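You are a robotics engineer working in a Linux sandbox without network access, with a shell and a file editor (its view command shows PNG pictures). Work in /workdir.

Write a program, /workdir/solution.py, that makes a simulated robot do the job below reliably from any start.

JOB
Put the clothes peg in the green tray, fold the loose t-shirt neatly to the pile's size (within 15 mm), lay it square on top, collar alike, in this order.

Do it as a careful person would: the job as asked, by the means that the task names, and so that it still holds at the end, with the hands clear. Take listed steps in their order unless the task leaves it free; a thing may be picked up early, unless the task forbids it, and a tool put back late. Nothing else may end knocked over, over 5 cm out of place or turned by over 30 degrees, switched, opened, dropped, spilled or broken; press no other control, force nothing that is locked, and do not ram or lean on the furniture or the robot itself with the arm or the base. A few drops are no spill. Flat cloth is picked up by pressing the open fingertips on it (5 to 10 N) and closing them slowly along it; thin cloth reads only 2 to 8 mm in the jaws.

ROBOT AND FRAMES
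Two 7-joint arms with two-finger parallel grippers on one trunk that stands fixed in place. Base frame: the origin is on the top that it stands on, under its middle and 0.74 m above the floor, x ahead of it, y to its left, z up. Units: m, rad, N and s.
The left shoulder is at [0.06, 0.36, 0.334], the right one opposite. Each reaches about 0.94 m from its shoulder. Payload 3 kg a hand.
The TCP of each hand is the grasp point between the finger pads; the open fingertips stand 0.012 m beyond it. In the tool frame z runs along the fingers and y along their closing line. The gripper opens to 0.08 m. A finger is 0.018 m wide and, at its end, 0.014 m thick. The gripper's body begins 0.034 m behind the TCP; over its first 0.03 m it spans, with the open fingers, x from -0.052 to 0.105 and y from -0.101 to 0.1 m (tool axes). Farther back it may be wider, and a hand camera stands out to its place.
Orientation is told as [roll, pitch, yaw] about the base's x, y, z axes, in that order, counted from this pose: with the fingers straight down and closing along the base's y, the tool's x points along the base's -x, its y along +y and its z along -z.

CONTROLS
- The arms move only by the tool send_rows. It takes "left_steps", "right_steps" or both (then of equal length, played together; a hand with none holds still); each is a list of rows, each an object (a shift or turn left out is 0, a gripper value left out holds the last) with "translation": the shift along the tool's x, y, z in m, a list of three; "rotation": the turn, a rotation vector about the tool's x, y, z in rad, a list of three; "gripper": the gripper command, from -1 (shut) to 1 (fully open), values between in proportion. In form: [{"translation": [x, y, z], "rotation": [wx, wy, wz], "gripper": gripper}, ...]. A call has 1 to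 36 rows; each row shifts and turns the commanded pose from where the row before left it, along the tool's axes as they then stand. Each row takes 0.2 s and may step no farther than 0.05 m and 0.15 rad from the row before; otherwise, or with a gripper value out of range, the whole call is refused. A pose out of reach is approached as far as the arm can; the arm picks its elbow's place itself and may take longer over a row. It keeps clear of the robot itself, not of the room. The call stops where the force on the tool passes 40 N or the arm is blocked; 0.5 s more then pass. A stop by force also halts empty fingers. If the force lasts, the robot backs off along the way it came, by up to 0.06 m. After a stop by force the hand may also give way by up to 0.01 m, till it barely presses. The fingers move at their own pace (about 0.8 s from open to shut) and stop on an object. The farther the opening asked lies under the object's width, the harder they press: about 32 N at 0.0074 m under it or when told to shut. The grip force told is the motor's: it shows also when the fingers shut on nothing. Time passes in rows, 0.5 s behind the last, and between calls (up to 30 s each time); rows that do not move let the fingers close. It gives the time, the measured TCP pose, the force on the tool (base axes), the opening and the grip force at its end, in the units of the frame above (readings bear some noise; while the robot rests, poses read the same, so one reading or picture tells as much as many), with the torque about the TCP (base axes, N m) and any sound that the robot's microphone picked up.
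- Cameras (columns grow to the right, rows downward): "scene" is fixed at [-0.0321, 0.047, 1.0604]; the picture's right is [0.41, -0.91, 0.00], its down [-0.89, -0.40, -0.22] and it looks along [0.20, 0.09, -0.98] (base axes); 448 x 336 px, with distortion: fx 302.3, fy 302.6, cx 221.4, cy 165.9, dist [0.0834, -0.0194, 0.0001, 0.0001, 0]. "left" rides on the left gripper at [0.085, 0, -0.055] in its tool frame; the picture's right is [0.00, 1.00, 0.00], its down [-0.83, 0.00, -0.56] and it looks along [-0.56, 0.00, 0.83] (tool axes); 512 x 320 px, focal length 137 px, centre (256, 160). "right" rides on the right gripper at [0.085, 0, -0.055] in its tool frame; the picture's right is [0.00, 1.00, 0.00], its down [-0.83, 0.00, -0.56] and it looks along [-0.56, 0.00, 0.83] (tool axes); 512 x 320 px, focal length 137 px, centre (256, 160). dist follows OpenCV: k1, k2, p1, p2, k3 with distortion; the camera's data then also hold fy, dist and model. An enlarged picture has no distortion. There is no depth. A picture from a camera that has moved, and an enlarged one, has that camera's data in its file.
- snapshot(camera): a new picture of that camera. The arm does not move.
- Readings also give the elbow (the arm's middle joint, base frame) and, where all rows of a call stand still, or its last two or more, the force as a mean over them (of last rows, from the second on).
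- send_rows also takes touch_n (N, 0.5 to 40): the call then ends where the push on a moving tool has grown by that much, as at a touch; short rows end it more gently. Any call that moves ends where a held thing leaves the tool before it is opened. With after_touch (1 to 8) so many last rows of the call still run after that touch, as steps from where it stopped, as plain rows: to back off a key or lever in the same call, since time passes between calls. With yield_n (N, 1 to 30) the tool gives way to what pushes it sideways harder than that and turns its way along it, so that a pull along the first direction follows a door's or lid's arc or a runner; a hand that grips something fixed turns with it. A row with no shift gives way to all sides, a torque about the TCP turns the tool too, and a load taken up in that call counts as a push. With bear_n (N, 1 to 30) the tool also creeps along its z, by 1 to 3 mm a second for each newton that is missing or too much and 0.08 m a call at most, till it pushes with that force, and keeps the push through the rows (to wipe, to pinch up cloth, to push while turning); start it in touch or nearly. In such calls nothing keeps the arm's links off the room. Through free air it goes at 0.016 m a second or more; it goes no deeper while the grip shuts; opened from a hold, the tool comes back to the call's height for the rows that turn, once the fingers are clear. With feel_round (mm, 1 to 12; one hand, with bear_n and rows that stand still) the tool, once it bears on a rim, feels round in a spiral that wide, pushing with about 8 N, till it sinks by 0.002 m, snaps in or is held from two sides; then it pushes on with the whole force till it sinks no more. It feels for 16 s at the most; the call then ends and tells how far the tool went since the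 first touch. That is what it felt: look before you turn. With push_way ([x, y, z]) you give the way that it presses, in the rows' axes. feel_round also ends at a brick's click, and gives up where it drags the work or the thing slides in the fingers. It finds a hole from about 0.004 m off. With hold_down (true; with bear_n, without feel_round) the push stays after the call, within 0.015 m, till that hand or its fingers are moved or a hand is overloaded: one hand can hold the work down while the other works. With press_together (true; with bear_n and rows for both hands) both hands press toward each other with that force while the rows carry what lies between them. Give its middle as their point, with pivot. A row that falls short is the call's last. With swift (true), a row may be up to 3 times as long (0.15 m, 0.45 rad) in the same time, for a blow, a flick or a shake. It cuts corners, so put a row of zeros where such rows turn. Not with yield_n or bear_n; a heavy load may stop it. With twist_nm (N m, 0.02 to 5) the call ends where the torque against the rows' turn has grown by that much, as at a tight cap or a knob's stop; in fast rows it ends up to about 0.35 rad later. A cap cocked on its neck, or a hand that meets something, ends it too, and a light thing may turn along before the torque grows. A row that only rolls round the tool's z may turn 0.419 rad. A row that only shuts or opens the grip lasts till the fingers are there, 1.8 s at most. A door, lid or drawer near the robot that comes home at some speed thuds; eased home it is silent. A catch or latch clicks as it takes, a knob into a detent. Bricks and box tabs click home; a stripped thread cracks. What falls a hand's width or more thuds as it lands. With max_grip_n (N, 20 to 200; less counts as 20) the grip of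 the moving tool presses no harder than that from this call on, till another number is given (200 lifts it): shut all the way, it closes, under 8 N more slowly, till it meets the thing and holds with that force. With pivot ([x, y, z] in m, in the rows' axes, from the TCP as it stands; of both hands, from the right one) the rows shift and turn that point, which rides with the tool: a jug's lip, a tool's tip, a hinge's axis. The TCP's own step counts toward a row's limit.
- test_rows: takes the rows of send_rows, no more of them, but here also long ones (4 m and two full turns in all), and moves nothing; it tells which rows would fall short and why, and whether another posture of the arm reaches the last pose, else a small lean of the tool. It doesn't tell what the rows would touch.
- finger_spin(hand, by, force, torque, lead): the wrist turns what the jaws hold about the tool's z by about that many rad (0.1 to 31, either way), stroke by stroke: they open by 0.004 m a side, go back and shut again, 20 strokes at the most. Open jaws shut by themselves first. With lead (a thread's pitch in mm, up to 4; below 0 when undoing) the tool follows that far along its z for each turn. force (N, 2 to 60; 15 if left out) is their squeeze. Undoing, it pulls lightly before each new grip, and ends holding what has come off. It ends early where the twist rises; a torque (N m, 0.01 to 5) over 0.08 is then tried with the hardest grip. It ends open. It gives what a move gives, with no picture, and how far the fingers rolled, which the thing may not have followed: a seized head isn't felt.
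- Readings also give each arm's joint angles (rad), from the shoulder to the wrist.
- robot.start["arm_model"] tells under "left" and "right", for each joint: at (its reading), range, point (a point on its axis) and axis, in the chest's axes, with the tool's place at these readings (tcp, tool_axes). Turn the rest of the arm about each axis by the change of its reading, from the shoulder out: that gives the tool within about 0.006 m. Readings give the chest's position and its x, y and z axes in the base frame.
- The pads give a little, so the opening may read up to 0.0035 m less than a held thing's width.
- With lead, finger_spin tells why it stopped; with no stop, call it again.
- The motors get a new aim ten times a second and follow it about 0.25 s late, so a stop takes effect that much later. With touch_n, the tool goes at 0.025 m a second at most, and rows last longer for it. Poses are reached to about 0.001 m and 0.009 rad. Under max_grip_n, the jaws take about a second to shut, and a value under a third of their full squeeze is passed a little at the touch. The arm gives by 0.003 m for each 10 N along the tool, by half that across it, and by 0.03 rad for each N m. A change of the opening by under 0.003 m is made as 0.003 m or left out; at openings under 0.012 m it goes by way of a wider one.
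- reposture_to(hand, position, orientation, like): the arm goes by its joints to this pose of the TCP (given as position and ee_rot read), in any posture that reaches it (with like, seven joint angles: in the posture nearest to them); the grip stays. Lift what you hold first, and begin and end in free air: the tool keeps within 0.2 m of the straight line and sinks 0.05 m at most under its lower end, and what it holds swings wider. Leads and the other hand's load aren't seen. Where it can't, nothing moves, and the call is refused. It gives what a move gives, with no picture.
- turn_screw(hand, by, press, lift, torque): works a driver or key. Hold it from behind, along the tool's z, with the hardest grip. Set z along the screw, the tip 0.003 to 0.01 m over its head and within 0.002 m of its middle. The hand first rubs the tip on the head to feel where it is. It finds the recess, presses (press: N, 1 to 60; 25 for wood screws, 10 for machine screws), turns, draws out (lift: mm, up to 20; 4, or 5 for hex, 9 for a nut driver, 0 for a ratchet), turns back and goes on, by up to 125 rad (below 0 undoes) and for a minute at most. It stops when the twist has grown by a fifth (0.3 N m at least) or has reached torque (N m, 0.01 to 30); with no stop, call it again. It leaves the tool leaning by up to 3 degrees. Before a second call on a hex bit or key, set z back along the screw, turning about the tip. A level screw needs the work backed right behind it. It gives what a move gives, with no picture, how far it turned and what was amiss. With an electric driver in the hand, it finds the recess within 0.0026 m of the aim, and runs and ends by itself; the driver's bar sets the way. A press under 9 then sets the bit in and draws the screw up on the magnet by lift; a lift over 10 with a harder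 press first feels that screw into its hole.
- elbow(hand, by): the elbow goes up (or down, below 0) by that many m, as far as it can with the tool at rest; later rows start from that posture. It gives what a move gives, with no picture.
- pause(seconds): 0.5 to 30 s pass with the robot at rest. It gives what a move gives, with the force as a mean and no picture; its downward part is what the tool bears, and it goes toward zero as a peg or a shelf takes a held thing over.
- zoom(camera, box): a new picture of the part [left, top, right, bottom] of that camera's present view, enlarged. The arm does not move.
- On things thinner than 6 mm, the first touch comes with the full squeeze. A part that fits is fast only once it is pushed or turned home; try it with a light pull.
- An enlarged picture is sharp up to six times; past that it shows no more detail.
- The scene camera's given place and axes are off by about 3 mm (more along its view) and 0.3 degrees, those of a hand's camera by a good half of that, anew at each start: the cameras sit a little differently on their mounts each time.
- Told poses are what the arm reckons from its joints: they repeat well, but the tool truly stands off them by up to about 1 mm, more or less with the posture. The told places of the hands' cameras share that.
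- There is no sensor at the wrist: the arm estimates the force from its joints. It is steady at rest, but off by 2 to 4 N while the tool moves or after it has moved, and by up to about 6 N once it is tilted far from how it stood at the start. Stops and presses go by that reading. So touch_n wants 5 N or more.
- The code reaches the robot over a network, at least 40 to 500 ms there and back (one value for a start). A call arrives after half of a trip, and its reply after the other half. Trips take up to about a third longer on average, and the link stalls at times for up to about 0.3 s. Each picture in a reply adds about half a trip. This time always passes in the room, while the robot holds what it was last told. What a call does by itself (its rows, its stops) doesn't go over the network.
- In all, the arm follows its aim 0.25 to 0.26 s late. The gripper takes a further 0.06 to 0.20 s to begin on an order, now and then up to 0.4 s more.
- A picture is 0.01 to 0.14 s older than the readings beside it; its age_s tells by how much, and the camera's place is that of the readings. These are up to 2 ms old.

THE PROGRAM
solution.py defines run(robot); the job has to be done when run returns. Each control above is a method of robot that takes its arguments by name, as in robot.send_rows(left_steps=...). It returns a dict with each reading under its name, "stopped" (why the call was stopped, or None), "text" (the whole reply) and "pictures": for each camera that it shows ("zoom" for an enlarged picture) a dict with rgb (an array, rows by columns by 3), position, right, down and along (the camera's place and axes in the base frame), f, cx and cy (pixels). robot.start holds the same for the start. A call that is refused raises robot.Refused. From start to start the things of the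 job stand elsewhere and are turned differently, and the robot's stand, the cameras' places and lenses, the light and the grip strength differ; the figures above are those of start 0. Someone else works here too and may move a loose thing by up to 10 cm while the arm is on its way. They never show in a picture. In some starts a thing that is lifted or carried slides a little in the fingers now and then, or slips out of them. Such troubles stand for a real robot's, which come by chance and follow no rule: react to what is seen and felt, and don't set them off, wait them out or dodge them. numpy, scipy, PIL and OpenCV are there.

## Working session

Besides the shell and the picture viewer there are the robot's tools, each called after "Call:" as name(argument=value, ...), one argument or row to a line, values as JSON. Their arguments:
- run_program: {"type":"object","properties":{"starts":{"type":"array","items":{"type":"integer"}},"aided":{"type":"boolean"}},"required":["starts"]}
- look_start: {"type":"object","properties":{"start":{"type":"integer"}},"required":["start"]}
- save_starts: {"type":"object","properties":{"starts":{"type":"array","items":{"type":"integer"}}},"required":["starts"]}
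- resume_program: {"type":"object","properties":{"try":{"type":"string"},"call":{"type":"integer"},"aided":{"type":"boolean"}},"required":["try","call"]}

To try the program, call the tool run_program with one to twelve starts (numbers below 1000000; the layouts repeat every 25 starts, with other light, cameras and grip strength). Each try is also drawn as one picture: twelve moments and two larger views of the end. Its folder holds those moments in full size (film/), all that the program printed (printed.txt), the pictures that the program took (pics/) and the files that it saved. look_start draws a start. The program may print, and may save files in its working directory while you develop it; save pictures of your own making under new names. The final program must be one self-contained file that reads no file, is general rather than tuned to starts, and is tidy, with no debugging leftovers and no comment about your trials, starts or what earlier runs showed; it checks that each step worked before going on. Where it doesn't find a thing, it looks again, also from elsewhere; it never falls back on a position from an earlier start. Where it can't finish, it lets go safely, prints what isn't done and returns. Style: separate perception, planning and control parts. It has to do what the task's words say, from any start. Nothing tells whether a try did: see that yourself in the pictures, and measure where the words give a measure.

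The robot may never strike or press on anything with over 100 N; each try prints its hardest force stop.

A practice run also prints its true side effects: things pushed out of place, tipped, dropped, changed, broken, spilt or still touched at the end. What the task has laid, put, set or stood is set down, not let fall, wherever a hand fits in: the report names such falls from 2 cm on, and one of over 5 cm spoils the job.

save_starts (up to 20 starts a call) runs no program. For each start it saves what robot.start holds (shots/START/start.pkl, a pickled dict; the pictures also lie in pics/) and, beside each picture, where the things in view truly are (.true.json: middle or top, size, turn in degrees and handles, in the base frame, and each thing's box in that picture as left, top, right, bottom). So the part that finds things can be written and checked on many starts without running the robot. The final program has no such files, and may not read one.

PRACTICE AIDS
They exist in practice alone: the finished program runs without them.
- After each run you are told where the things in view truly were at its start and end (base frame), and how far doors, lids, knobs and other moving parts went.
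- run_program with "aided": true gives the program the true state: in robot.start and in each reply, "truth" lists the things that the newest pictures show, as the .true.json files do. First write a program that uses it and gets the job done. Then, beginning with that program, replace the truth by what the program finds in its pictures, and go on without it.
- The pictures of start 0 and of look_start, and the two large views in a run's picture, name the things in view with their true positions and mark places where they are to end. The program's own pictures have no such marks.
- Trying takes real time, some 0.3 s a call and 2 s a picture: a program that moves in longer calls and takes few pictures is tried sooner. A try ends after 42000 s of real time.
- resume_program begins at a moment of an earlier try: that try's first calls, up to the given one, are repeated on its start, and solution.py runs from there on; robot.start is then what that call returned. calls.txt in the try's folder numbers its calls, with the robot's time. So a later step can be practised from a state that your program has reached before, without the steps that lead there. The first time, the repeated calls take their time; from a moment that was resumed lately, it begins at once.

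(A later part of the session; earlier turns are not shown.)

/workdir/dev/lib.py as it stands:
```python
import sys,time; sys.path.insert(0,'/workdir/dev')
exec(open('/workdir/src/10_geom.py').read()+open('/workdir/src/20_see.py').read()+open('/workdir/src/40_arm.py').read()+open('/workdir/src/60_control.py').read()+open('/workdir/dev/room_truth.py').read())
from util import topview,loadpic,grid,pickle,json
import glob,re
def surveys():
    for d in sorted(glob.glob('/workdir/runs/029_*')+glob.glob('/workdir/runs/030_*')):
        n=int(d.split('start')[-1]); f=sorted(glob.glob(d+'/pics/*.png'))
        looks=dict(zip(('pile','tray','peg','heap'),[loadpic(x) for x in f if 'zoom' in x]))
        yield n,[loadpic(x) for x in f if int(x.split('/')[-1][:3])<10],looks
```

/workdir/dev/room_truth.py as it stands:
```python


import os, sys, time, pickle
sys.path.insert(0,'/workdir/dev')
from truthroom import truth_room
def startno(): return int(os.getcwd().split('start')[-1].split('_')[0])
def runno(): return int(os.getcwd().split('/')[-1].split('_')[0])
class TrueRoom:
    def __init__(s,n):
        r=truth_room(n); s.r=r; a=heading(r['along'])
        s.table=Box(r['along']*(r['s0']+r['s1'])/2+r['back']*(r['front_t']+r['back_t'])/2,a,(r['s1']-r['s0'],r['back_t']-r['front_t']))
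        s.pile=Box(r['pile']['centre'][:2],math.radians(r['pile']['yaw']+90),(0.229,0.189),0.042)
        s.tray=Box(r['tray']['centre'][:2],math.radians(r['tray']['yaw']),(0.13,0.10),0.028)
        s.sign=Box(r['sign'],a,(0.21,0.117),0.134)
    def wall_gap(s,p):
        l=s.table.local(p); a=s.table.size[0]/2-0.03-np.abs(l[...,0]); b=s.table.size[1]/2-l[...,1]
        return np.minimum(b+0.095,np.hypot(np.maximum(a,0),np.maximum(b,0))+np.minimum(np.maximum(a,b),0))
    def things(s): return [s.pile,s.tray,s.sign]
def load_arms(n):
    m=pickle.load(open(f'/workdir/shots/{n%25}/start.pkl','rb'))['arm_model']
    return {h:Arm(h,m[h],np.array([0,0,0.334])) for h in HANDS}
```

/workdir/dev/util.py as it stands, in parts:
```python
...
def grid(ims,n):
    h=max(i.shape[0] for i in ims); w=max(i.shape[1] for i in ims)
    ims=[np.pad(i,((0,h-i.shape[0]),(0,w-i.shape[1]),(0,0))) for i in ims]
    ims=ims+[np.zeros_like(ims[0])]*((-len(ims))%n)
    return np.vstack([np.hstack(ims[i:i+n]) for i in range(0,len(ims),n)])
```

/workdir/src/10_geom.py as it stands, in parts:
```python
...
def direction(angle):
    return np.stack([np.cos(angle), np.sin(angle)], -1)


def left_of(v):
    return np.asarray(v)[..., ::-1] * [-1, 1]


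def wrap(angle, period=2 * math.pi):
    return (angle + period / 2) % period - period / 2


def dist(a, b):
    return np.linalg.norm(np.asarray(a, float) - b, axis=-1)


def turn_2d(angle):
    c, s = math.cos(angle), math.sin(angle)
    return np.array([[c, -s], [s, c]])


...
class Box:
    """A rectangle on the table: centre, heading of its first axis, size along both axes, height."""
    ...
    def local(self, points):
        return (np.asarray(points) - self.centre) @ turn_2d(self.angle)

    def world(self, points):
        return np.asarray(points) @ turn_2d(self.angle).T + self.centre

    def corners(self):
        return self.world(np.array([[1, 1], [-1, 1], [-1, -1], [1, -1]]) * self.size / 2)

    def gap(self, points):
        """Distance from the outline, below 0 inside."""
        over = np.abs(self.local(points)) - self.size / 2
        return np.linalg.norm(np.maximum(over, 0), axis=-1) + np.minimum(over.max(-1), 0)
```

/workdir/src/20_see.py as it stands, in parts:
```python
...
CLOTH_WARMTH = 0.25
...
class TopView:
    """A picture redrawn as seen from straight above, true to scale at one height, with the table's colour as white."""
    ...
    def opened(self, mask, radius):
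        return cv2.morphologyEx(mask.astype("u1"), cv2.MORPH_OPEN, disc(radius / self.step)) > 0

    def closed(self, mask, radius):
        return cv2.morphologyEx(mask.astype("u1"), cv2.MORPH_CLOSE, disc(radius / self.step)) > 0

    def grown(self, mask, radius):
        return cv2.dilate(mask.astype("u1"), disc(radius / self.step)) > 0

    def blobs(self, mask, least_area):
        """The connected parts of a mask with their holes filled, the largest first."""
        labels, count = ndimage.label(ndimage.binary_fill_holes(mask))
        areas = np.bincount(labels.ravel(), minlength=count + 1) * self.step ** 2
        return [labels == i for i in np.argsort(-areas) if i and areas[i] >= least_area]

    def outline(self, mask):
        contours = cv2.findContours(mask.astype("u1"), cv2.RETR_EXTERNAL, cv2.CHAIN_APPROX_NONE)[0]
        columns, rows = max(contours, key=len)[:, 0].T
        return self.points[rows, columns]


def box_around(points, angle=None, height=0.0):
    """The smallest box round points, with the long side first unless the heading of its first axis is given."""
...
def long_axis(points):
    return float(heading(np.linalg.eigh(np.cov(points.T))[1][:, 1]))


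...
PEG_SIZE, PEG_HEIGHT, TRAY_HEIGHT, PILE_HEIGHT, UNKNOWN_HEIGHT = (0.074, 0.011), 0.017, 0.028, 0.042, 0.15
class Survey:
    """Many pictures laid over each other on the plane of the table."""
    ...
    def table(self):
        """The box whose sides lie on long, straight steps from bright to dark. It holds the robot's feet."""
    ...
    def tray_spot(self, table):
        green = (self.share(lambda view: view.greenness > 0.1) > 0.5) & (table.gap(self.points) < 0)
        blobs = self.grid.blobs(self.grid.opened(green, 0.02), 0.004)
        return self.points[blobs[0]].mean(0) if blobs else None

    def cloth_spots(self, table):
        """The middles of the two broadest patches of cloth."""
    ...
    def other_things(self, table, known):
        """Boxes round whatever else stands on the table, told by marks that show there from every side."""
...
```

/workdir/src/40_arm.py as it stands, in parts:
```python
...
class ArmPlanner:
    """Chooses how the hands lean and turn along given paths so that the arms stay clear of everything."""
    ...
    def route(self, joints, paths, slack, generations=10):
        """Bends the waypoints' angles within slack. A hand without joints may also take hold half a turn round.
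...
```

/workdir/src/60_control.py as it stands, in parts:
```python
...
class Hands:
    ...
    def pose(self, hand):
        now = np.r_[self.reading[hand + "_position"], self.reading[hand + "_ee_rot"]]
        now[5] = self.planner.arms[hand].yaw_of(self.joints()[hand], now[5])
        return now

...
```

View /workdir/dev/a.png

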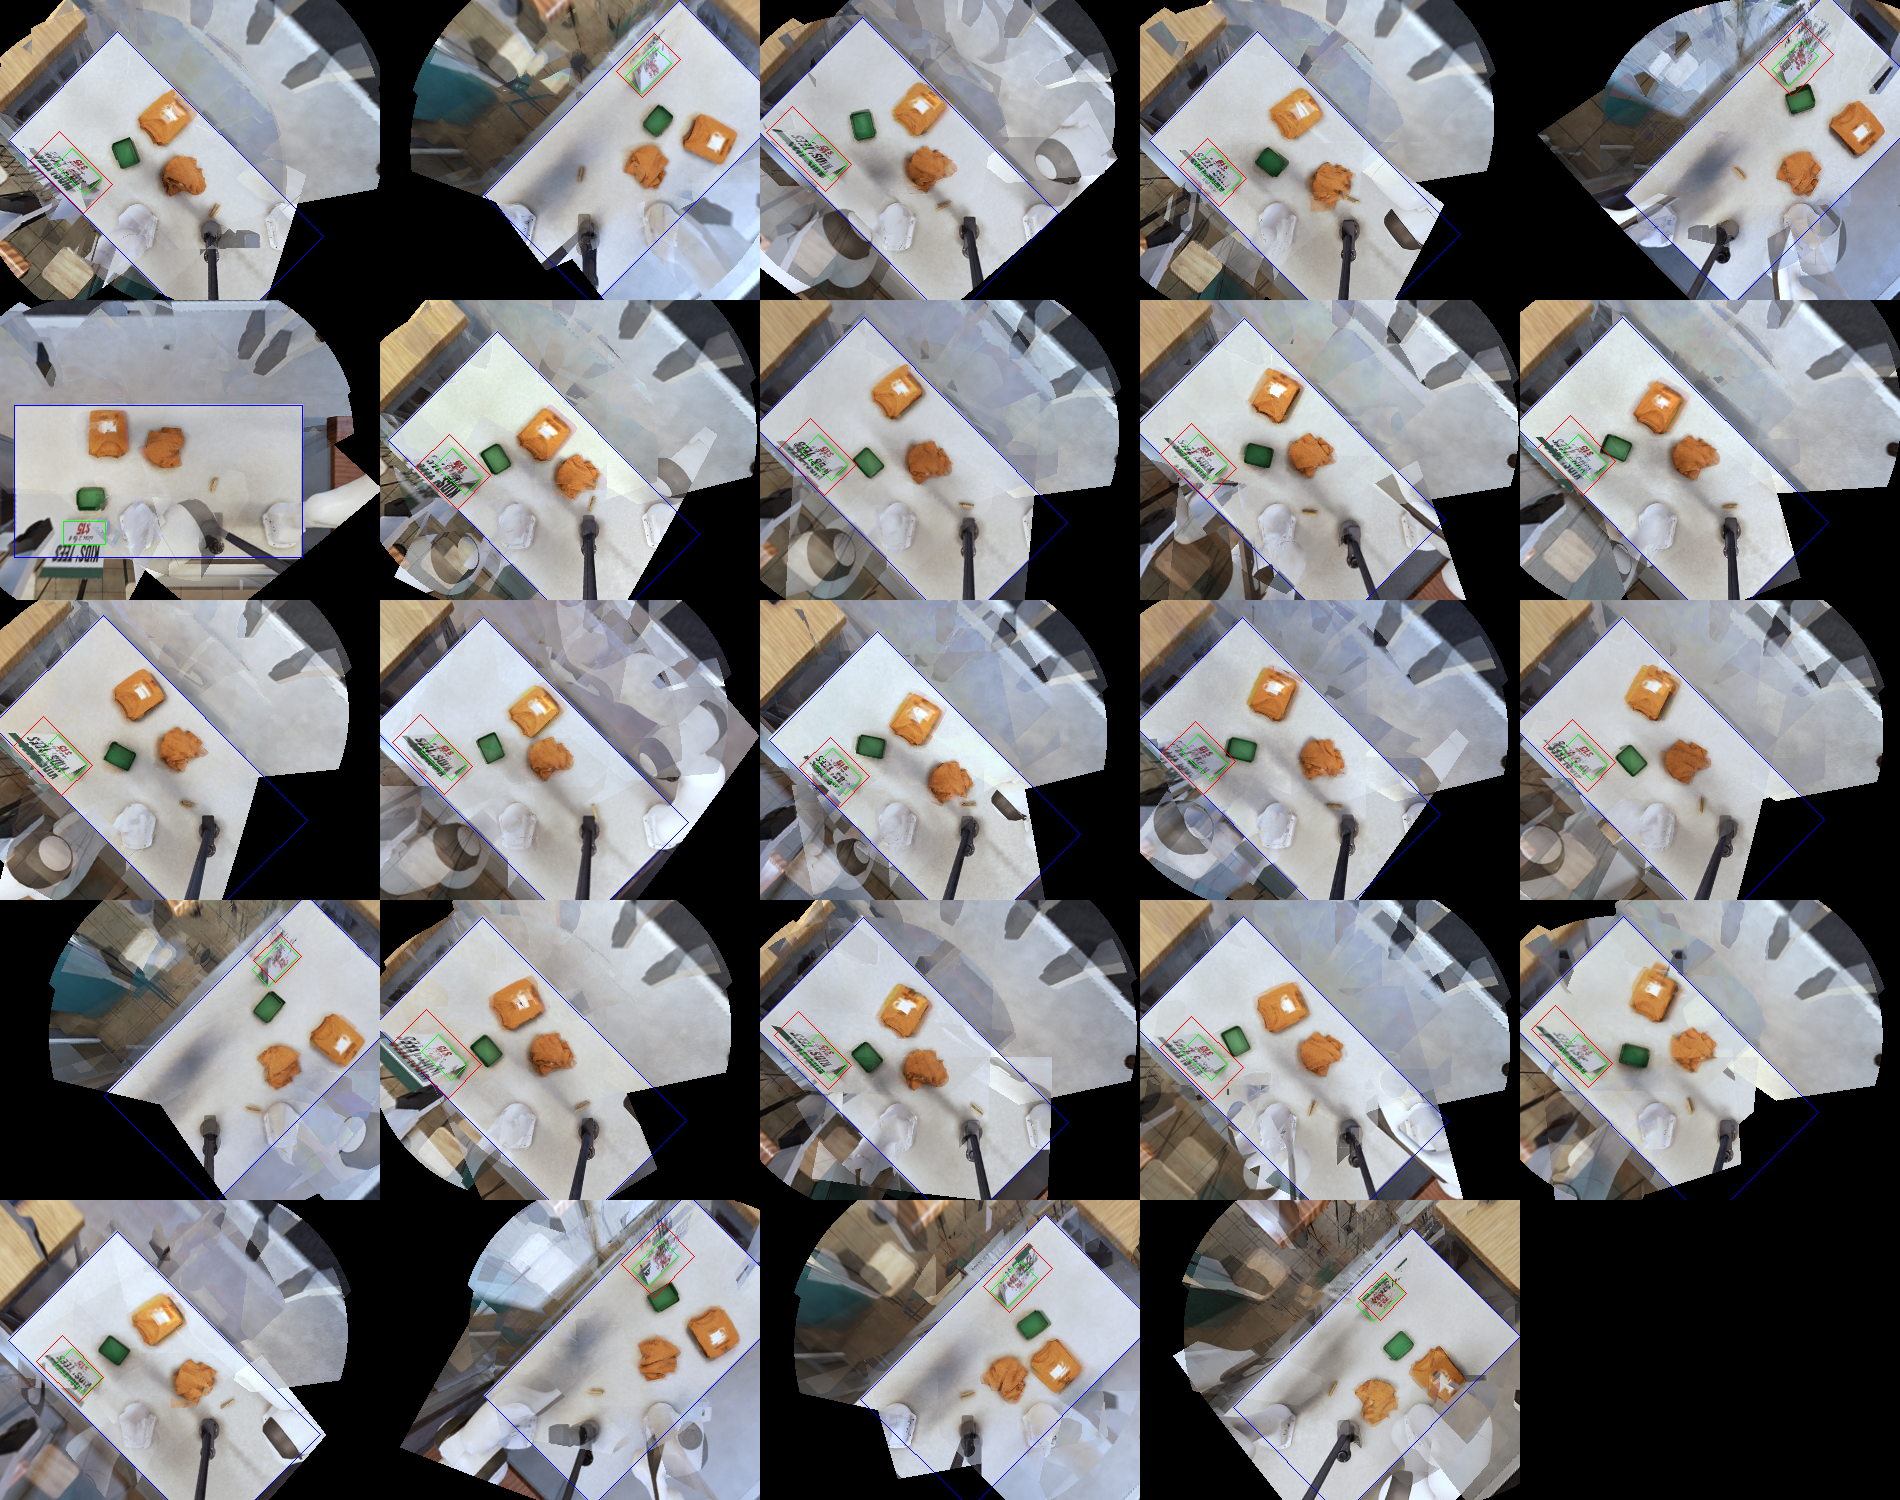

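```bash
cd /workdir && cat >> src/20_see.py <<'E'


def around(spot, size, angle=0.0):
    return Box(spot, angle, (size, size))


def nearest_blob(view, blobs, spot):
    return min(blobs, key=lambda blob: dist(view.points[blob].mean(0), spot), default=None)


def find_tray(picture, spot):
    view = TopView(picture, around(spot, 0.4), TRAY_HEIGHT)
    blob = nearest_blob(view, view.blobs(view.opened(view.closed(view.greenness > 0.06, 0.008), 0.006), 0.007), spot)
    if blob is None or (view.grown(blob, 0.004) & ~view.seen).any():
        return None
    return box_around(view.points[blob], height=TRAY_HEIGHT)


def find_pile(picture, spot, height=PILE_HEIGHT):
    """The box round a folded shirt, its first axis toward the collar, and the share of the box that the shirt fills."""
    view = TopView(picture, around(spot, 0.5), height - 0.008, 0.001)
    cloth = ndimage.binary_fill_holes(view.warmth > CLOTH_WARMTH)
    depth = ndimage.distance_transform_edt(cloth) * view.step
    core = nearest_blob(view, view.blobs(depth > 0.055, 1e-4), spot)
    if core is None:
        return None, 0.0
    blob = cloth & (ndimage.distance_transform_edt(~core) * view.step < 0.09)
    blob = view.blobs(view.opened(blob, 0.008), 0)[0]
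    if (view.grown(blob, 0.003) & ~view.seen).any():
        return None, 0.0
    points = view.points[blob]
    box = box_around(points, height=height)
    for _ in range(2):
        along, across = box.local(view.outline(blob)).T
        sides = [(np.abs(along) < 0.35 * box.size[0]) & (sign * across > 0) for sign in (1, -1)]
        slope = np.mean([np.polyfit(along[side], across[side], 1)[0] for side in sides])
        box = box_around(points, box.angle + slope, height)
    along = box.local(points)[:, 0]
    if along[np.abs(along) > box.size[0] / 2 - 0.02].mean() > 0:
        box.angle = wrap(box.angle + math.pi)
    return box, len(points) * view.step ** 2 / box.size.prod()


def find_peg(picture, area, allowed, z=0.0):
    """The peg as a tan bar in an area, among the points allowed; None if there is no such bar."""
    view = TopView(picture, area, z + 0.8 * PEG_HEIGHT)
    cloth = view.grown(view.opened(view.warmth > CLOTH_WARMTH + 0.1, 0.012), 0.003)
    tan = np.clip(view.warmth, 0, 0.25) * (view.brightness > 0.3) * (view.greenness < 0.03)
    free, offsets = (~cloth).astype("f4"), np.stack(np.mgrid[-25:26, -25:26], -1) * view.step
    mean = lambda kernel: (cv2.filter2D(tan.astype("f4") * free, -1, kernel.astype("f4"))
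                           / np.maximum(cv2.filter2D(free, -1, kernel.astype("f4")), 0.6 * kernel.sum()))
    angles, scores = np.radians(np.arange(0, 180, 7.5)), []
    for angle in angles:
        along, across = np.moveaxis(offsets @ turn_2d(angle), -1, 0)
        inside = [mean((np.abs(across) < 0.004) & (np.abs(along - at) < 0.015)) for at in (-0.015, 0.015)]
        beside = [mean((np.abs(across - at) < 0.004) & (np.abs(along) < 0.03)) for at in (-0.017, 0.017)]
        scores.append(np.minimum(*inside) - np.maximum(*beside))
    scores = np.array(scores) * (view.seen & ~cloth & allowed(view.points))
    turn, *at = np.unravel_index(scores.argmax(), scores.shape)
    if scores.max() < 0.07:
        return None
    rough = Box(view.points[tuple(at)], area.angle + angles[turn], (PEG_SIZE[0] + 0.03, PEG_SIZE[1] + 0.012))
    points = view.points[(rough.gap(view.points) < 0) & ~cloth & (tan > tan[tuple(at)] - 0.5 * scores.max())]
    print('   score', scores.max().round(3), len(points))
    return Box(points.mean(0), long_axis(points), PEG_SIZE, PEG_HEIGHT) if len(points) > 40 else None
E
cd dev && python - <<'E'
from lib import *
for n,pics,looks in surveys():
    t=time.time(); S=Survey(pics+[looks['pile'],looks['tray']]); T=S.table(); R=TrueRoom(n)
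    tr=S.tray_spot(T); cl=S.cloth_spots(T); O=S.other_things(T,[(tr,0.09)]+[(c,0.17) for c in cl])
    tray=find_tray(looks['tray'],R.tray.centre); pile,fill=find_pile(looks['pile'],R.pile.centre); hp,hf=find_pile(looks['heap'],np.array(R.r['heap']['centre'][:2]))
    pc=np.array(R.r['peg']['centre'][:2]); peg=find_peg(looks['peg'],Box((0.3,0),0,(0.8,1.2)),lambda p:(T.gap(p)<-0.005)&(tray.gap(p)>0.01)&np.all([o.gap(p)>0 for o in O],0))
    f=lambda b,c,a,per:(np.round((b.centre-c)@turn_2d(a)*1000).tolist(),round(math.degrees(wrap(b.angle-a,per)),1),b.size.round(3).tolist()) if b else None
    print(n,'sign',[o.gap(R.sign.corners()).max().round(3).item() for o in O],'tray',f(tray,R.tray.centre,R.tray.angle,math.pi),'pile',f(pile,R.pile.centre,R.pile.angle,2*math.pi),round(fill,2),round(hf,2),'peg',f(peg,pc,math.radians(R.r['peg']['yaw']),math.pi)[:2] if peg else None,round(time.time()-t,1))
E
```

```text
   score 0.183 250
200 sign [-0.017] tray ([-1.0, -2.0], 0.0, [0.131, 0.101]) pile ([1.0, 3.0], 0.4, [0.222, 0.184]) 0.91 0.72 peg ([-5.0, -1.0], 1.1) 4.1
   score 0.191 283
201 sign [-0.015] tray ([-4.0, 0.0], -0.6, [0.13, 0.1]) pile ([2.0, 2.0], 0.1, [0.219, 0.182]) 0.91 0.73 peg ([1.0, -5.0], 1.1) 4.1
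   score 0.2 256
202 sign [-0.01] tray ([-2.0, -1.0], 0.1, [0.13, 0.1]) pile ([2.0, 3.0], 1.1, [0.219, 0.182]) 0.91 0.72 peg ([-1.0, 1.0], -0.1) 3.9
   score 0.193 257
203 sign [-0.017] tray ([-2.0, -1.0], 0.3, [0.129, 0.099]) pile ([-1.0, 1.0], 0.5, [0.22, 0.182]) 0.91 0.72 peg ([0.0, -1.0], -0.9) 3.9
   score 0.205 266
204 sign [-0.022] tray ([-3.0, -2.0], -0.6, [0.13, 0.1]) pile ([-0.0, 2.0], 1.0, [0.219, 0.182]) 0.92 0.72 peg ([-2.0, -2.0], 0.4) 4.1
   score 0.205 266
205 sign [0.005] tray ([-5.0, 3.0], -1.0, [0.126, 0.098]) pile ([6.0, 1.0], 0.2, [0.219, 0.181]) 0.91 0.73 peg ([-3.0, 5.0], 0.2) 4.0
   score 0.234 105
206 sign [-0.022] tray ([-1.0, 2.0], -0.0, [0.13, 0.1]) pile ([2.0, -1.0], 0.6, [0.22, 0.183]) 0.91 0.73 peg ([116.0, 216.0], 7.1) 4.0
   score 0.18 261
207 sign [-0.029] tray ([-5.0, -1.0], 0.1, [0.13, 0.099]) pile ([1.0, 3.0], 1.2, [0.22, 0.182]) 0.91 0.72 peg ([4.0, 3.0], 0.1) 4.0
   score 0.169 284
208 sign [-0.017] tray ([-1.0, 4.0], -0.0, [0.13, 0.099]) pile ([4.0, 1.0], 0.4, [0.221, 0.182]) 0.91 0.72 peg ([3.0, -1.0], -0.1) 4.3
   score 0.197 252
209 sign [-0.019] tray ([-2.0, 0.0], -0.6, [0.13, 0.1]) pile ([1.0, 1.0], -0.0, [0.221, 0.183]) 0.91 0.72 peg ([-2.0, -1.0], 0.0) 4.1
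   score 0.177 146
210 sign [-0.013] tray ([-0.0, 1.0], 0.4, [0.132, 0.101]) pile ([3.0, -1.0], 0.3, [0.224, 0.185]) 0.91 0.72 peg ([-29.0, 297.0], -43.7) 3.9
   score 0.183 228
211 sign [-0.01] tray ([-2.0, -1.0], 0.2, [0.129, 0.1]) pile ([1.0, 2.0], 0.6, [0.219, 0.181]) 0.91 0.72 peg ([-1.0, -2.0], 1.0) 4.4
   score 0.188 64
212 sign [-0.022] tray ([-1.0, -1.0], -0.3, [0.13, 0.1]) pile ([-1.0, 1.0], -0.3, [0.22, 0.182]) 0.91 0.72 peg ([-178.0, 170.0], 68.1) 4.2
   score 0.205 265
213 sign [-0.019] tray ([-2.0, 0.0], -0.0, [0.13, 0.1]) pile ([1.0, 1.0], 0.0, [0.221, 0.183]) 0.91 0.73 peg ([-0.0, -1.0], 0.8) 4.0
   score 0.205 122
214 sign [-0.022] tray ([-3.0, 1.0], -0.4, [0.131, 0.1]) pile ([3.0, 2.0], 0.6, [0.221, 0.183]) 0.91 0.72 peg ([-189.0, -94.0], -86.6) 3.9
   score 0.199 163
215 sign [-0.013] tray ([-2.0, -2.0], -0.6, [0.13, 0.098]) pile ([-2.0, 2.0], 0.8, [0.218, 0.181]) 0.92 0.68 peg ([-158.0, -264.0], -63.9) 4.0
   score 0.197 260
216 sign [-0.026] tray ([-5.0, 1.0], 0.4, [0.132, 0.101]) pile ([2.0, 4.0], 0.4, [0.222, 0.184]) 0.91 0.72 peg ([7.0, -1.0], 0.4) 3.7
   score 0.191 242
217 sign [-0.01] tray ([-5.0, 2.0], 0.2, [0.129, 0.1]) pile ([5.0, 2.0], 0.0, [0.22, 0.182]) 0.91 0.69 peg ([4.0, 2.0], -0.1) 3.9
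   score 0.169 296
218 sign [-0.026] tray ([-2.0, -1.0], -0.4, [0.13, 0.1]) pile ([-1.0, 1.0], 0.6, [0.22, 0.182]) 0.91 0.72 peg ([3.0, -1.0], 0.8) 4.2
   score 0.164 266
219 sign [-0.015] tray ([-3.0, -1.0], -0.7, [0.129, 0.099]) pile ([-0.0, 2.0], 0.2, [0.219, 0.182]) 0.91 0.73 peg ([1.0, -1.0], 0.0) 3.7
   score 0.188 259
220 sign [-0.004] tray ([-1.0, 3.0], 0.1, [0.128, 0.098]) pile ([4.0, 1.0], 0.2, [0.218, 0.18]) 0.91 0.72 peg ([-1.0, 3.0], -0.3) 4.1
   score 0.149 324
221 sign [-0.019] tray ([-1.0, 1.0], 0.6, [0.13, 0.099]) pile ([1.0, -0.0], 0.8, [0.217, 0.181]) 0.92 0.72 peg ([2.0, -2.0], -1.8) 4.1
   score 0.203 92
223 sign [-0.014] tray ([-0.0, 2.0], -0.5, [0.129, 0.1]) pile ([1.0, -1.0], 0.1, [0.217, 0.18]) 0.92 0.73 peg ([-191.0, -19.0], 88.6) 4.3
   score 0.2 235
224 sign [-0.008] tray ([1.0, 2.0], 0.3, [0.129, 0.099]) pile ([-1.0, -2.0], 0.4, [0.218, 0.18]) 0.92 0.71 peg ([-2.0, 1.0], 0.6) 4.3
```

```bash
cd /workdir/dev && python - <<'E'
from lib import *
ims=[]
for n,pics,looks in surveys():
    if n not in (206,210,212,214,215,223): continue
    R=TrueRoom(n); A=Box((0.3,0),0,(0.8,1.2))
    v=TopView(looks['peg'],A,0.013)
    peg=find_peg(looks['peg'],A,lambda p:(R.table.gap(p)<-0.005))
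    im=np.clip(v.tint*190,0,255).astype('u1')[:,:,::-1].copy(); w=cv2.applyColorMap(np.clip(v.warmth*400+40,0,255).astype('u1'),cv2.COLORMAP_JET)
    px=((A.local(peg.centre)+A.size/2)/0.002)[::-1].astype(int)
    cv2.circle(im,px,30,(255,0,0),1); ims+= [im[::-1,::-1][100:,50:550],w[::-1,::-1][100:,50:550]]
cv2.imwrite('a.png',grid(ims,4))
E
```

```text
   score 0.234 105
   score 0.177 146
   score 0.188 64
   score 0.205 122
   score 0.199 163
   score 0.203 92
```

View /workdir/dev/a.png

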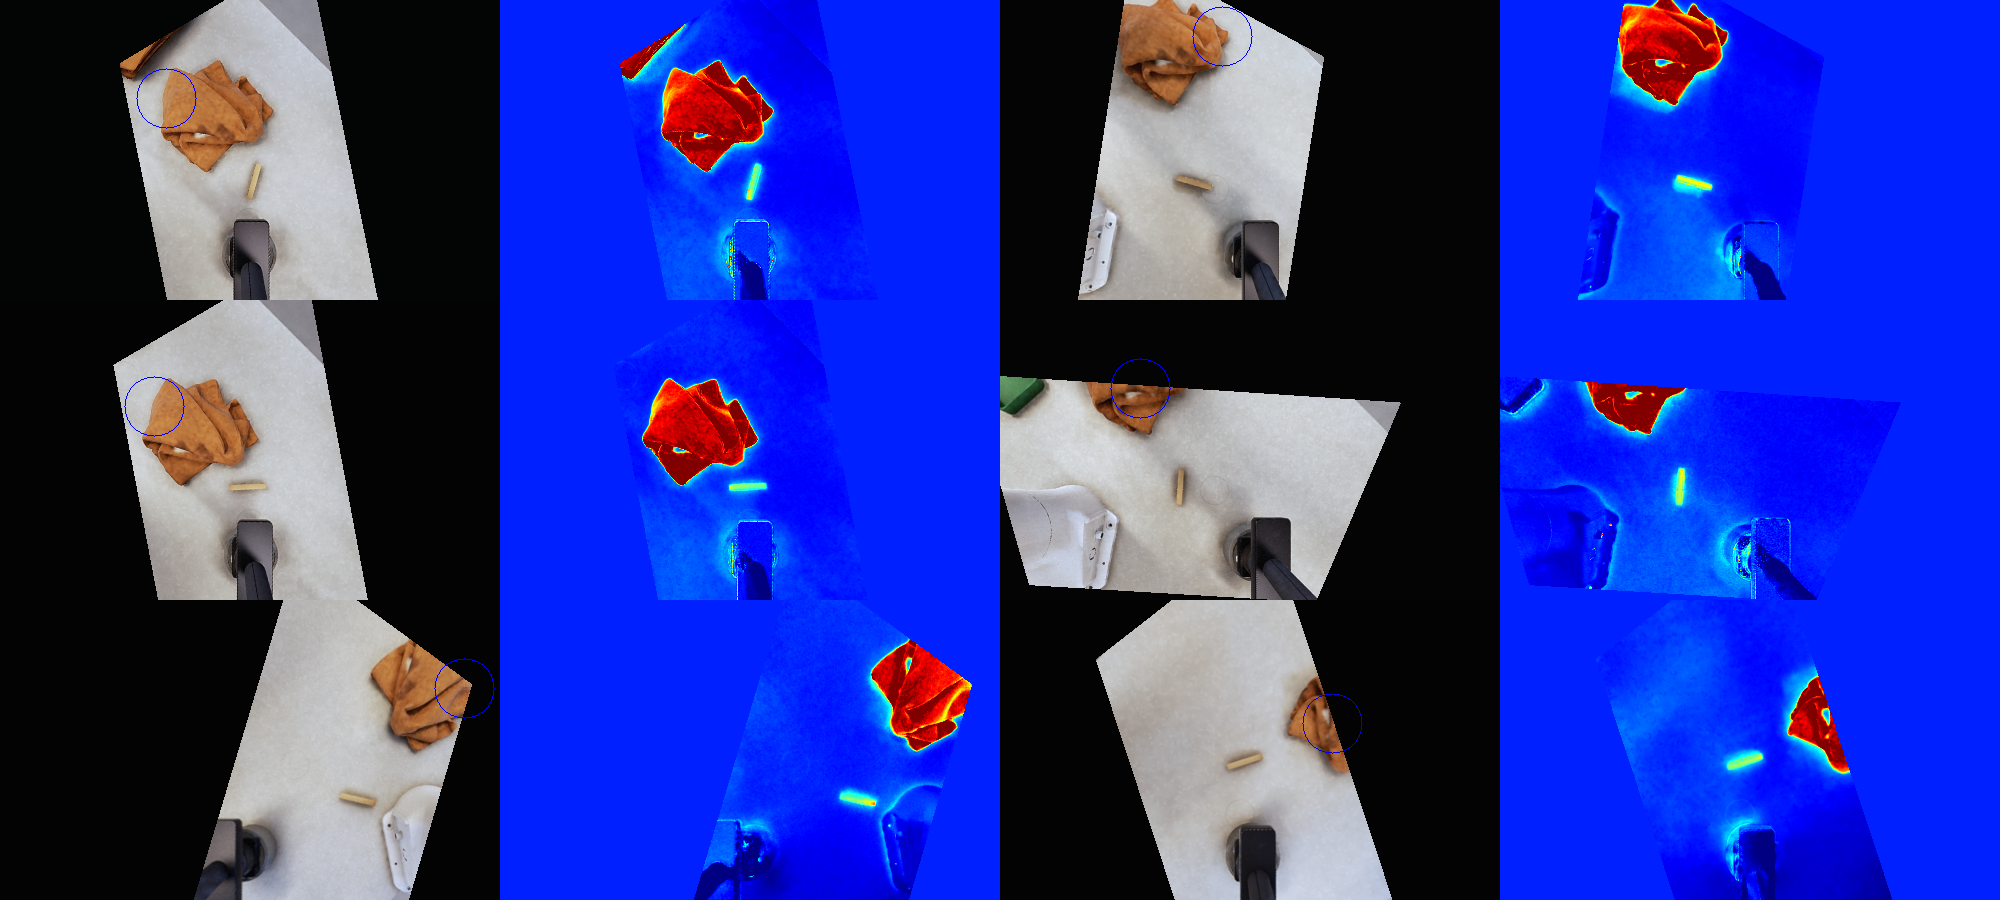

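```bash
cd /workdir && python - <<'E'
s=open('src/20_see.py').read()
s=s.replace("cloth = view.grown(view.opened(view.warmth > CLOTH_WARMTH + 0.1, 0.012), 0.003)","cloth = view.grown(sum(view.blobs(view.warmth > CLOTH_WARMTH + 0.13, 0.002), ~view.seen), 0.006)")
s=s.replace("    print('   score', scores.max().round(3), len(points))\n","")
s=s.replace("view = TopView(picture, around(spot, 0.5), height - 0.008, 0.001)","view = TopView(picture, around(spot, 0.5), height - PILE_HEIGHT / 2, 0.001)")
open('src/20_see.py','w').write(s)
E
cd dev && python - <<'E'
from lib import *
out=[]
for n,pics,looks in surveys():
    R=TrueRoom(n); pc=np.array(R.r['peg']['centre'][:2]); ok=lambda p:(R.table.gap(p)<-0.005)&(R.tray.gap(p)>0.01)&(R.sign.gap(p)>0.03)
    e=lambda peg:None if peg is None else round(float(dist(peg.centre,pc))*1000)
    A=Box((0.3,0),0,(0.8,1.2))
    v=TopView(looks['heap'],around(R.r['heap']['centre'][:2],0.5),0.005); b=nearest_blob(v,v.blobs((v.warmth>CLOTH_WARMTH)&(R.pile.gap(v.points)>0.008),0.01),v.area.centre)
    o=v.outline(b); c=v.points[b].mean(0); d=dist(o,c); tip=o[d.argmax()]; second=d[dist(o,tip)>0.05].max()
    print(n,'peg',e(find_peg(looks['peg'],A,ok)),e(find_peg(looks['heap'],A,ok)),e(find_peg(pics[2],A,ok)),e(find_peg(looks['pile'],A,ok)),'tip',dist(tip,R.r['heap']['own_corners'][3][:2]).round(3),d.max().round(3),second.round(3))
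E
cat > t6.py <<'E'
from lib import *
for n in (1,4,5,15,21,23,24,6,8,14):
    room=TrueRoom(n); P=ArmPlanner(load_arms(n),room); home=room.pile.centre.copy(); al,bk=room.r['along'],room.r['back']
    side=1 if home[1]>0 else -1
    print('layout',n,'home',(home@al).round(2),(home@bk).round(2),'tray',(room.tray.centre@al).round(2),(room.tray.centre@bk).round(2))
    for dt in ((0,0.05,0.1) if side<0 else (0,)):
        row=[]
        for s in (0.5,0.55,0.6,0.65,0.7,0.75):
            c=al*s+bk*(home@bk+dt); room.pile.centre=c; u=direction(room.pile.angle); v=left_of(u)
            paths={h:[pose(c+a*u-side*sg*0.08*v,z,room.pile.angle+math.pi/2) for a,z in ((0.1,0.32),(0.085,0.27),(-0.02,0.2),(-0.09,0.075))] for h,sg in (('left',1),('right',-1))}
            _,sp=P.route({},paths,[(0.35,0.7,0.5)]*3+[(0.3,0.7,0.35)])
            row.append('%6.3f%s'%(sp,'*' if room.tray.gap(room.pile.world(np.stack(np.meshgrid(*[np.linspace(-.5,.5,7)]*2),-1)*room.pile.size)).min()<0.005 else ' '))
        print('  dt',dt,*row)
E
time python t6.py
```

```text
200 peg 5 5 10 331 tip 0.011 0.122 0.116
201 peg 5 3 4 340 tip 0.01 0.123 0.116
202 peg 2 5 10 None tip 0.014 0.123 0.117
203 peg 1 3 6 242 tip 0.01 0.123 0.117
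204 peg 2 4 12 323 tip 0.01 0.124 0.118
205 peg 5 7 521 359 tip 0.009 0.121 0.117
206 peg 3 5 8 20 tip 0.011 0.122 0.118
207 peg 5 5 10 363 tip 0.007 0.122 0.117
208 peg 3 1 6 622 tip 0.007 0.122 0.116
209 peg 2 5 4 None tip 0.01 0.123 0.117
210 peg 3 4 4 610 tip 0.013 0.124 0.118
211 peg 2 5 436 558 tip 0.012 0.122 0.116
212 peg 1 1 7 257 tip 0.009 0.122 0.117
213 peg 1 0 3 654 tip 0.008 0.122 0.117
214 peg 2 3 6 327 tip 0.008 0.122 0.118
215 peg 4 3 363 352 tip 0.012 0.122 0.116
216 peg 7 7 2 382 tip 0.005 0.123 0.118
217 peg 5 5 7 None tip 0.01 0.123 0.118
218 peg 4 2 7 303 tip 0.01 0.122 0.117
219 peg 2 1 4 599 tip 0.008 0.122 0.116
220 peg 3 8 6 309 tip 0.013 0.121 0.116
221 peg 3 7 107 428 tip 0.009 0.122 0.117
223 peg 2 5 383 359 tip 0.014 0.123 0.117
224 peg 2 1 4 139 tip 0.011 0.124 0.117
layout 1 home 0.73 -0.1 tray 0.62 0.14
  dt 0 -0.039  -0.046  -0.158  -0.774  -1.507  -2.116 
  dt 0.05  0.007   0.009*  0.006* -0.377  -1.040  -1.867 
  dt 0.1  0.022*  0.023*  0.025* -0.031* -0.697* -1.441*
layout 4 home 0.79 -0.09 tray 0.7 0.2
  dt 0 -0.036   0.002   0.006   0.008  -0.615  -1.360 
  dt 0.05  0.019   0.017   0.023   0.026  -0.256  -0.999 
  dt 0.1  0.017   0.028   0.032   0.028   0.025* -0.654*
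layout 5 home 0.51 -0.47 tray 0.59 -0.16
  dt 0 -0.306  -1.027  -1.787  -2.667  -3.431  -4.114 
layout 15 home 0.76 -0.13 tray 0.64 0.22
  dt 0 -0.073  -0.044  -0.034  -0.570  -1.255  -2.000 
  dt 0.05  0.000  -0.012   0.004  -0.190  -0.849  -1.576 
  dt 0.1  0.022   0.018   0.028   0.026  -0.481  -1.295 
layout 21 home 0.76 -0.09 tray 0.72 0.21
  dt 0 -0.034   0.010   0.015   0.020  -0.390  -1.291 
  dt 0.05 -0.001   0.018   0.029   0.030  -0.030  -0.752 
  dt 0.1  0.016   0.029   0.030   0.027   0.029  -0.403 
layout 23 home 0.53 -0.08 tray 0.59 0.15
  dt 0 -0.031  -0.002   0.015   0.011  -0.665  -1.394 
  dt 0.05  0.018   0.018*  0.026*  0.027* -0.271* -1.056 
  dt 0.1  0.024*  0.028*  0.030*  0.027*  0.024* -0.665 
layout 24 home 0.51 -0.11 tray 0.47 0.12
  dt 0 -0.027  -0.024  -0.017  -0.195  -0.924  -1.630 
  dt 0.05  0.009   0.008   0.023   0.022  -0.476  -1.262 
  dt 0.1  0.008*  0.026*  0.030*  0.029  -0.130  -0.852 
layout 6 home 0.49 -0.17 tray 0.58 0.08
  dt 0  0.028   0.030   0.029   0.027   0.026   0.025 
layout 8 home 0.72 -0.21 tray 0.59 0.06
  dt 0  0.029   0.028   0.026   0.031   0.028   0.012 
layout 14 home 0.74 -0.2 tray 0.59 0.1
  dt 0  0.028   0.038   0.040   0.033   0.032  -0.025 
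real	0m35.677s
user	0m34.969s
sys	0m0.801s
```

```bash
cd /workdir && grep -h SEP runs/008_start{55,105,155}/log.txt; grep -h "^def B" -A12 runs/021_start55/solution.py; grep -h -A2 "send_rows" runs/021_start55/log.txt | grep -v "^--" | cut -c1-150 | sed -n 1,45p; tac runs/022_start55/solution.py | sed '/^def run(/q' | tac;  tac runs/023_start55/solution.py | sed '/^def run(/q' | tac; tac runs/024_start55/solution.py | sed '/^def run(/q' | tac
```

```text
SEP 0.4547 1.55
SEP 0.4693 1.8
SEP 0.4848 2.9
SEP 0.49929999999999997 4.800000000000001
SEP 0.4541 1.0
SEP 0.4698 2.8
SEP 0.454 0.45
SEP 0.4703 2.25
def B(H,t,pts,sg):
    oc=np.array(t['own_corners'])[:,:2]
    hl,hr=(oc[0],oc[1]) if oc[0,1]>oc[1,1] else (oc[1],oc[0])
    u=unit(hl-hr); n=left_of(u)*sg
    gl,gr=hl-0.017*u+0.010*n,hr+0.017*u+0.010*n
    y=heading(u); h=dist(gl,gr)/2-0.002
    op(H,{'left':[pose(gl,0.015,y)]+[pose((x,h+0.02),z,1.57) for x,z in pts],'right':[pose(gr,0.015,y)]+[pose((x,-h+0.02),z,1.57) for x,z in pts]},[PINCHING,ALOFT,ALOFT,ALOFT,ALOFT,LOW,SETTING_DOWN],cuts=[4],opening=0.025,release=0.018,step=0.04,wipe=(-0.035*sg,0))
def run(robot):
    robot,H=setup(robot)
    t=cloth(H.call('snapshot',camera='scene'))
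    B(H,t,[(0.50,0.25),(0.52,0.47),(0.64,0.47),(0.63,0.43),(0.28,0.10),(0.195,0.022)],1)
    t=look(H,(0.38,0.02))
    B(H,t,[(0.28,0.25),(0.26,0.47),(0.14,0.47),(0.15,0.43),(0.50,0.10),(0.585,0.022)],-1)
#4 send_rows 3 cpu 0.0 real 1.2s t=94.0 stop=None
    left p=[0.5922, 0.1591, 0.0545] rot=[-0.002, 0.164, -1.618] F=[-0.3, 1.6, -0.4] w=0.0247 g=0.2 J=[0.372, 0.546, 0.009, 2.082, -0.29, 0.588, -0.99]
    right p=[0.5996, -0.1188, 0.0558] rot=[-0.002, -0.077, 1.567] F=[-0.2, 0.7, 1.6] w=0.0247 g=0.1 J=[0.497, 0.569, -0.077, 2.068, 0.237, 0.483, -1.3
#5 send_rows 3 cpu 0.0 real 2.6s t=95.3 stop=None
    left p=[0.592, 0.1603, 0.016] rot=[0.002, 0.169, -1.609] F=[-1.3, -0.1, 0.6] w=0.0247 g=0.1 J=[0.386, 0.637, -0.01, 2.056, -0.312, 0.524, -0.955]
    right p=[0.6006, -0.1182, 0.0152] rot=[0.004, -0.084, 1.569] F=[-1.1, -0.8, 2.6] w=0.0247 g=0.1 J=[0.466, 0.667, -0.044, 2.03, 0.253, 0.426, -1.36
#6 send_rows 5 cpu 0.0 real 10.9s t=98.0 stop=None
    left p=[0.5927, 0.1609, 0.0159] rot=[-0.002, 0.167, -1.609] F=[-1.5, 1.0, 2.8] w=0.0034 g=41.0 J=[0.379, 0.639, -0.005, 2.054, -0.309, 0.527, -0.9
    right p=[0.5998, -0.1178, 0.0153] rot=[0.0, -0.086, 1.564] F=[-1.7, -1.4, 3.1] w=0.0032 g=41.0 J=[0.464, 0.665, -0.04, 2.035, 0.257, 0.417, -1.363
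#7 send_rows 18 cpu 0.0 real 24.7s t=102.4 stop=None
    left p=[0.6379, 0.1581, 0.469] rot=[0.155, 0.066, -1.674] F=[-0.9, -0.3, -1.9] w=0.0032 g=40.8 J=[0.656, 0.075, -0.302, 1.665, -0.084, 1.271, -1.3
    right p=[0.6403, -0.1158, 0.469] rot=[0.037, 0.037, 1.564] F=[-2.6, 0.9, 2.9] w=0.0032 g=40.6 J=[0.646, 0.279, -0.295, 1.349, 0.059, 1.571, -1.204
#9 send_rows 20 cpu 0.3 real 28.7s t=107.8 stop=None
    left p=[0.1918, 0.1575, 0.0254] rot=[0.076, 0.438, -1.828] F=[-1.9, 0.0, 0.6] w=0.0032 g=41.0 J=[0.951, 0.187, 0.086, 2.904, -0.908, 0.487, 0.091]
    right p=[0.1937, -0.1183, 0.0226] rot=[0.195, 0.225, 1.381] F=[-0.3, -0.1, 0.2] w=0.0032 g=41.2 J=[0.991, 0.215, 0.073, 2.873, 0.305, 0.342, -0.59
#10 send_rows 1 cpu 0.0 real 27.4s t=113.5 stop=None
    left p=[0.1919, 0.1576, 0.0255] rot=[0.084, 0.433, -1.824] F=[-2.3, 0.3, 0.3] w=0.0184 g=0.0 J=[0.953, 0.185, 0.082, 2.906, -0.925, 0.482, 0.106]
    right p=[0.1938, -0.1183, 0.0226] rot=[0.195, 0.225, 1.381] F=[-0.5, -0.2, 0.1] w=0.0184 g=0.0 J=[0.991, 0.215, 0.073, 2.873, 0.305, 0.342, -0.597
#11 send_rows 3 cpu 0.0 real 6.1s t=114.8 stop=None
    left p=[0.1574, 0.1578, 0.0255] rot=[0.085, 0.433, -1.824] F=[-2.9, 2.0, -1.9] w=0.0184 g=0.1 J=[1.0, 0.171, 0.148, 2.941, -0.864, 0.48, 0.166]
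    right p=[0.1594, -0.1178, 0.0229] rot=[0.194, 0.225, 1.381] F=[0.3, 0.5, 0.5] w=0.0184 g=0.4 J=[1.018, 0.199, 0.161, 2.916, 0.386, 0.307, -0.564]
#12 send_rows 3 cpu 0.0 real 4.2s t=116.1 stop=None
    left p=[0.1606, 0.1568, 0.1216] rot=[0.061, 0.585, -1.807] F=[-2.9, 2.9, -2.1] w=0.0184 g=0.1 J=[1.117, -0.211, 0.211, 2.941, -0.344, 0.934, -0.23
    right p=[0.1596, -0.1171, 0.1223] rot=[0.3, 0.225, 1.295] F=[-0.6, -1.6, -0.8] w=0.0184 g=0.1 J=[0.986, -0.241, 0.103, 2.957, 0.403, 0.75, -0.52]
#13 send_rows 2 cpu 0.0 real 0.7s t=117.3 stop=None
    left p=[0.1603, 0.156, 0.2001] rot=[0.061, 0.586, -1.805] F=[-4.1, 2.2, -1.5] w=0.0184 g=0.1 J=[1.164, -0.485, 0.201, 2.906, -0.237, 1.222, -0.363
    right p=[0.1595, -0.1176, 0.1998] rot=[0.3, 0.227, 1.295] F=[-1.4, 0.5, -0.7] w=0.0184 g=0.1 J=[0.979, -0.513, 0.07, 2.916, 0.309, 1.056, -0.422]
def run(robot):
    robot,H=setup(robot)
    t=cloth(H.call('snapshot',camera='right'))
    B(H,t,[(0.28,0.25),(0.26,0.47),(0.14,0.47),(0.15,0.43),(0.50,0.10),(0.585,0.022)],-1)
    t=look(H,(0.38,0.02))
def run(robot):
    robot,H=setup(robot); A=np.array
    n=A([0,1.]); p0=A([0,0.112])
    op2(H,fold_path(A([0.583,0.145]),p0,n,0,zend=0.028),fold_path(A([0.283,0.168]),p0,n,0,zend=0.03,zp=0.016),FOLD,opening=0.025,release=0.02,step=0.03,wipe=(0,-0.02))
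    look(H,(0.38,0.02))
    n=A([0,-1.]); p0=A([0,-0.087])
    op2(H,fold_path(A([0.592,-0.119]),p0,n,0,zend=0.028),fold_path(A([0.295,-0.182]),p0,n,0,zend=0.035),FOLD,opening=0.025,release=0.02,step=0.03,wipe=(0,0.02))
    look(H,(0.38,0.02))
def run(robot):
    robot,H=setup(robot); A=np.array
    n=A([-1,0.]); s=0.06; p0=A([0.432-s,0]); P={}
    for h,g in (('left',A([0.243,0.094])),('right',A([0.24,-0.054]))):
        f=fold_path(g-[s,0],p0,n,1.57,zend=0.042,hs=0.9)
        P[h]=[pose(g,0.017,1.57),raised(f[0],0.035)]+f[1:]
    op(H,P,[PINCHING,LOW]+FOLD[1:],opening=0.025,release=0.02,step=0.03,wipe=(0.04,0))
    look(H,(0.48,0.02))
    H.go_to({'right':H.planner.park('right',A([0.4,0.1]))})
```

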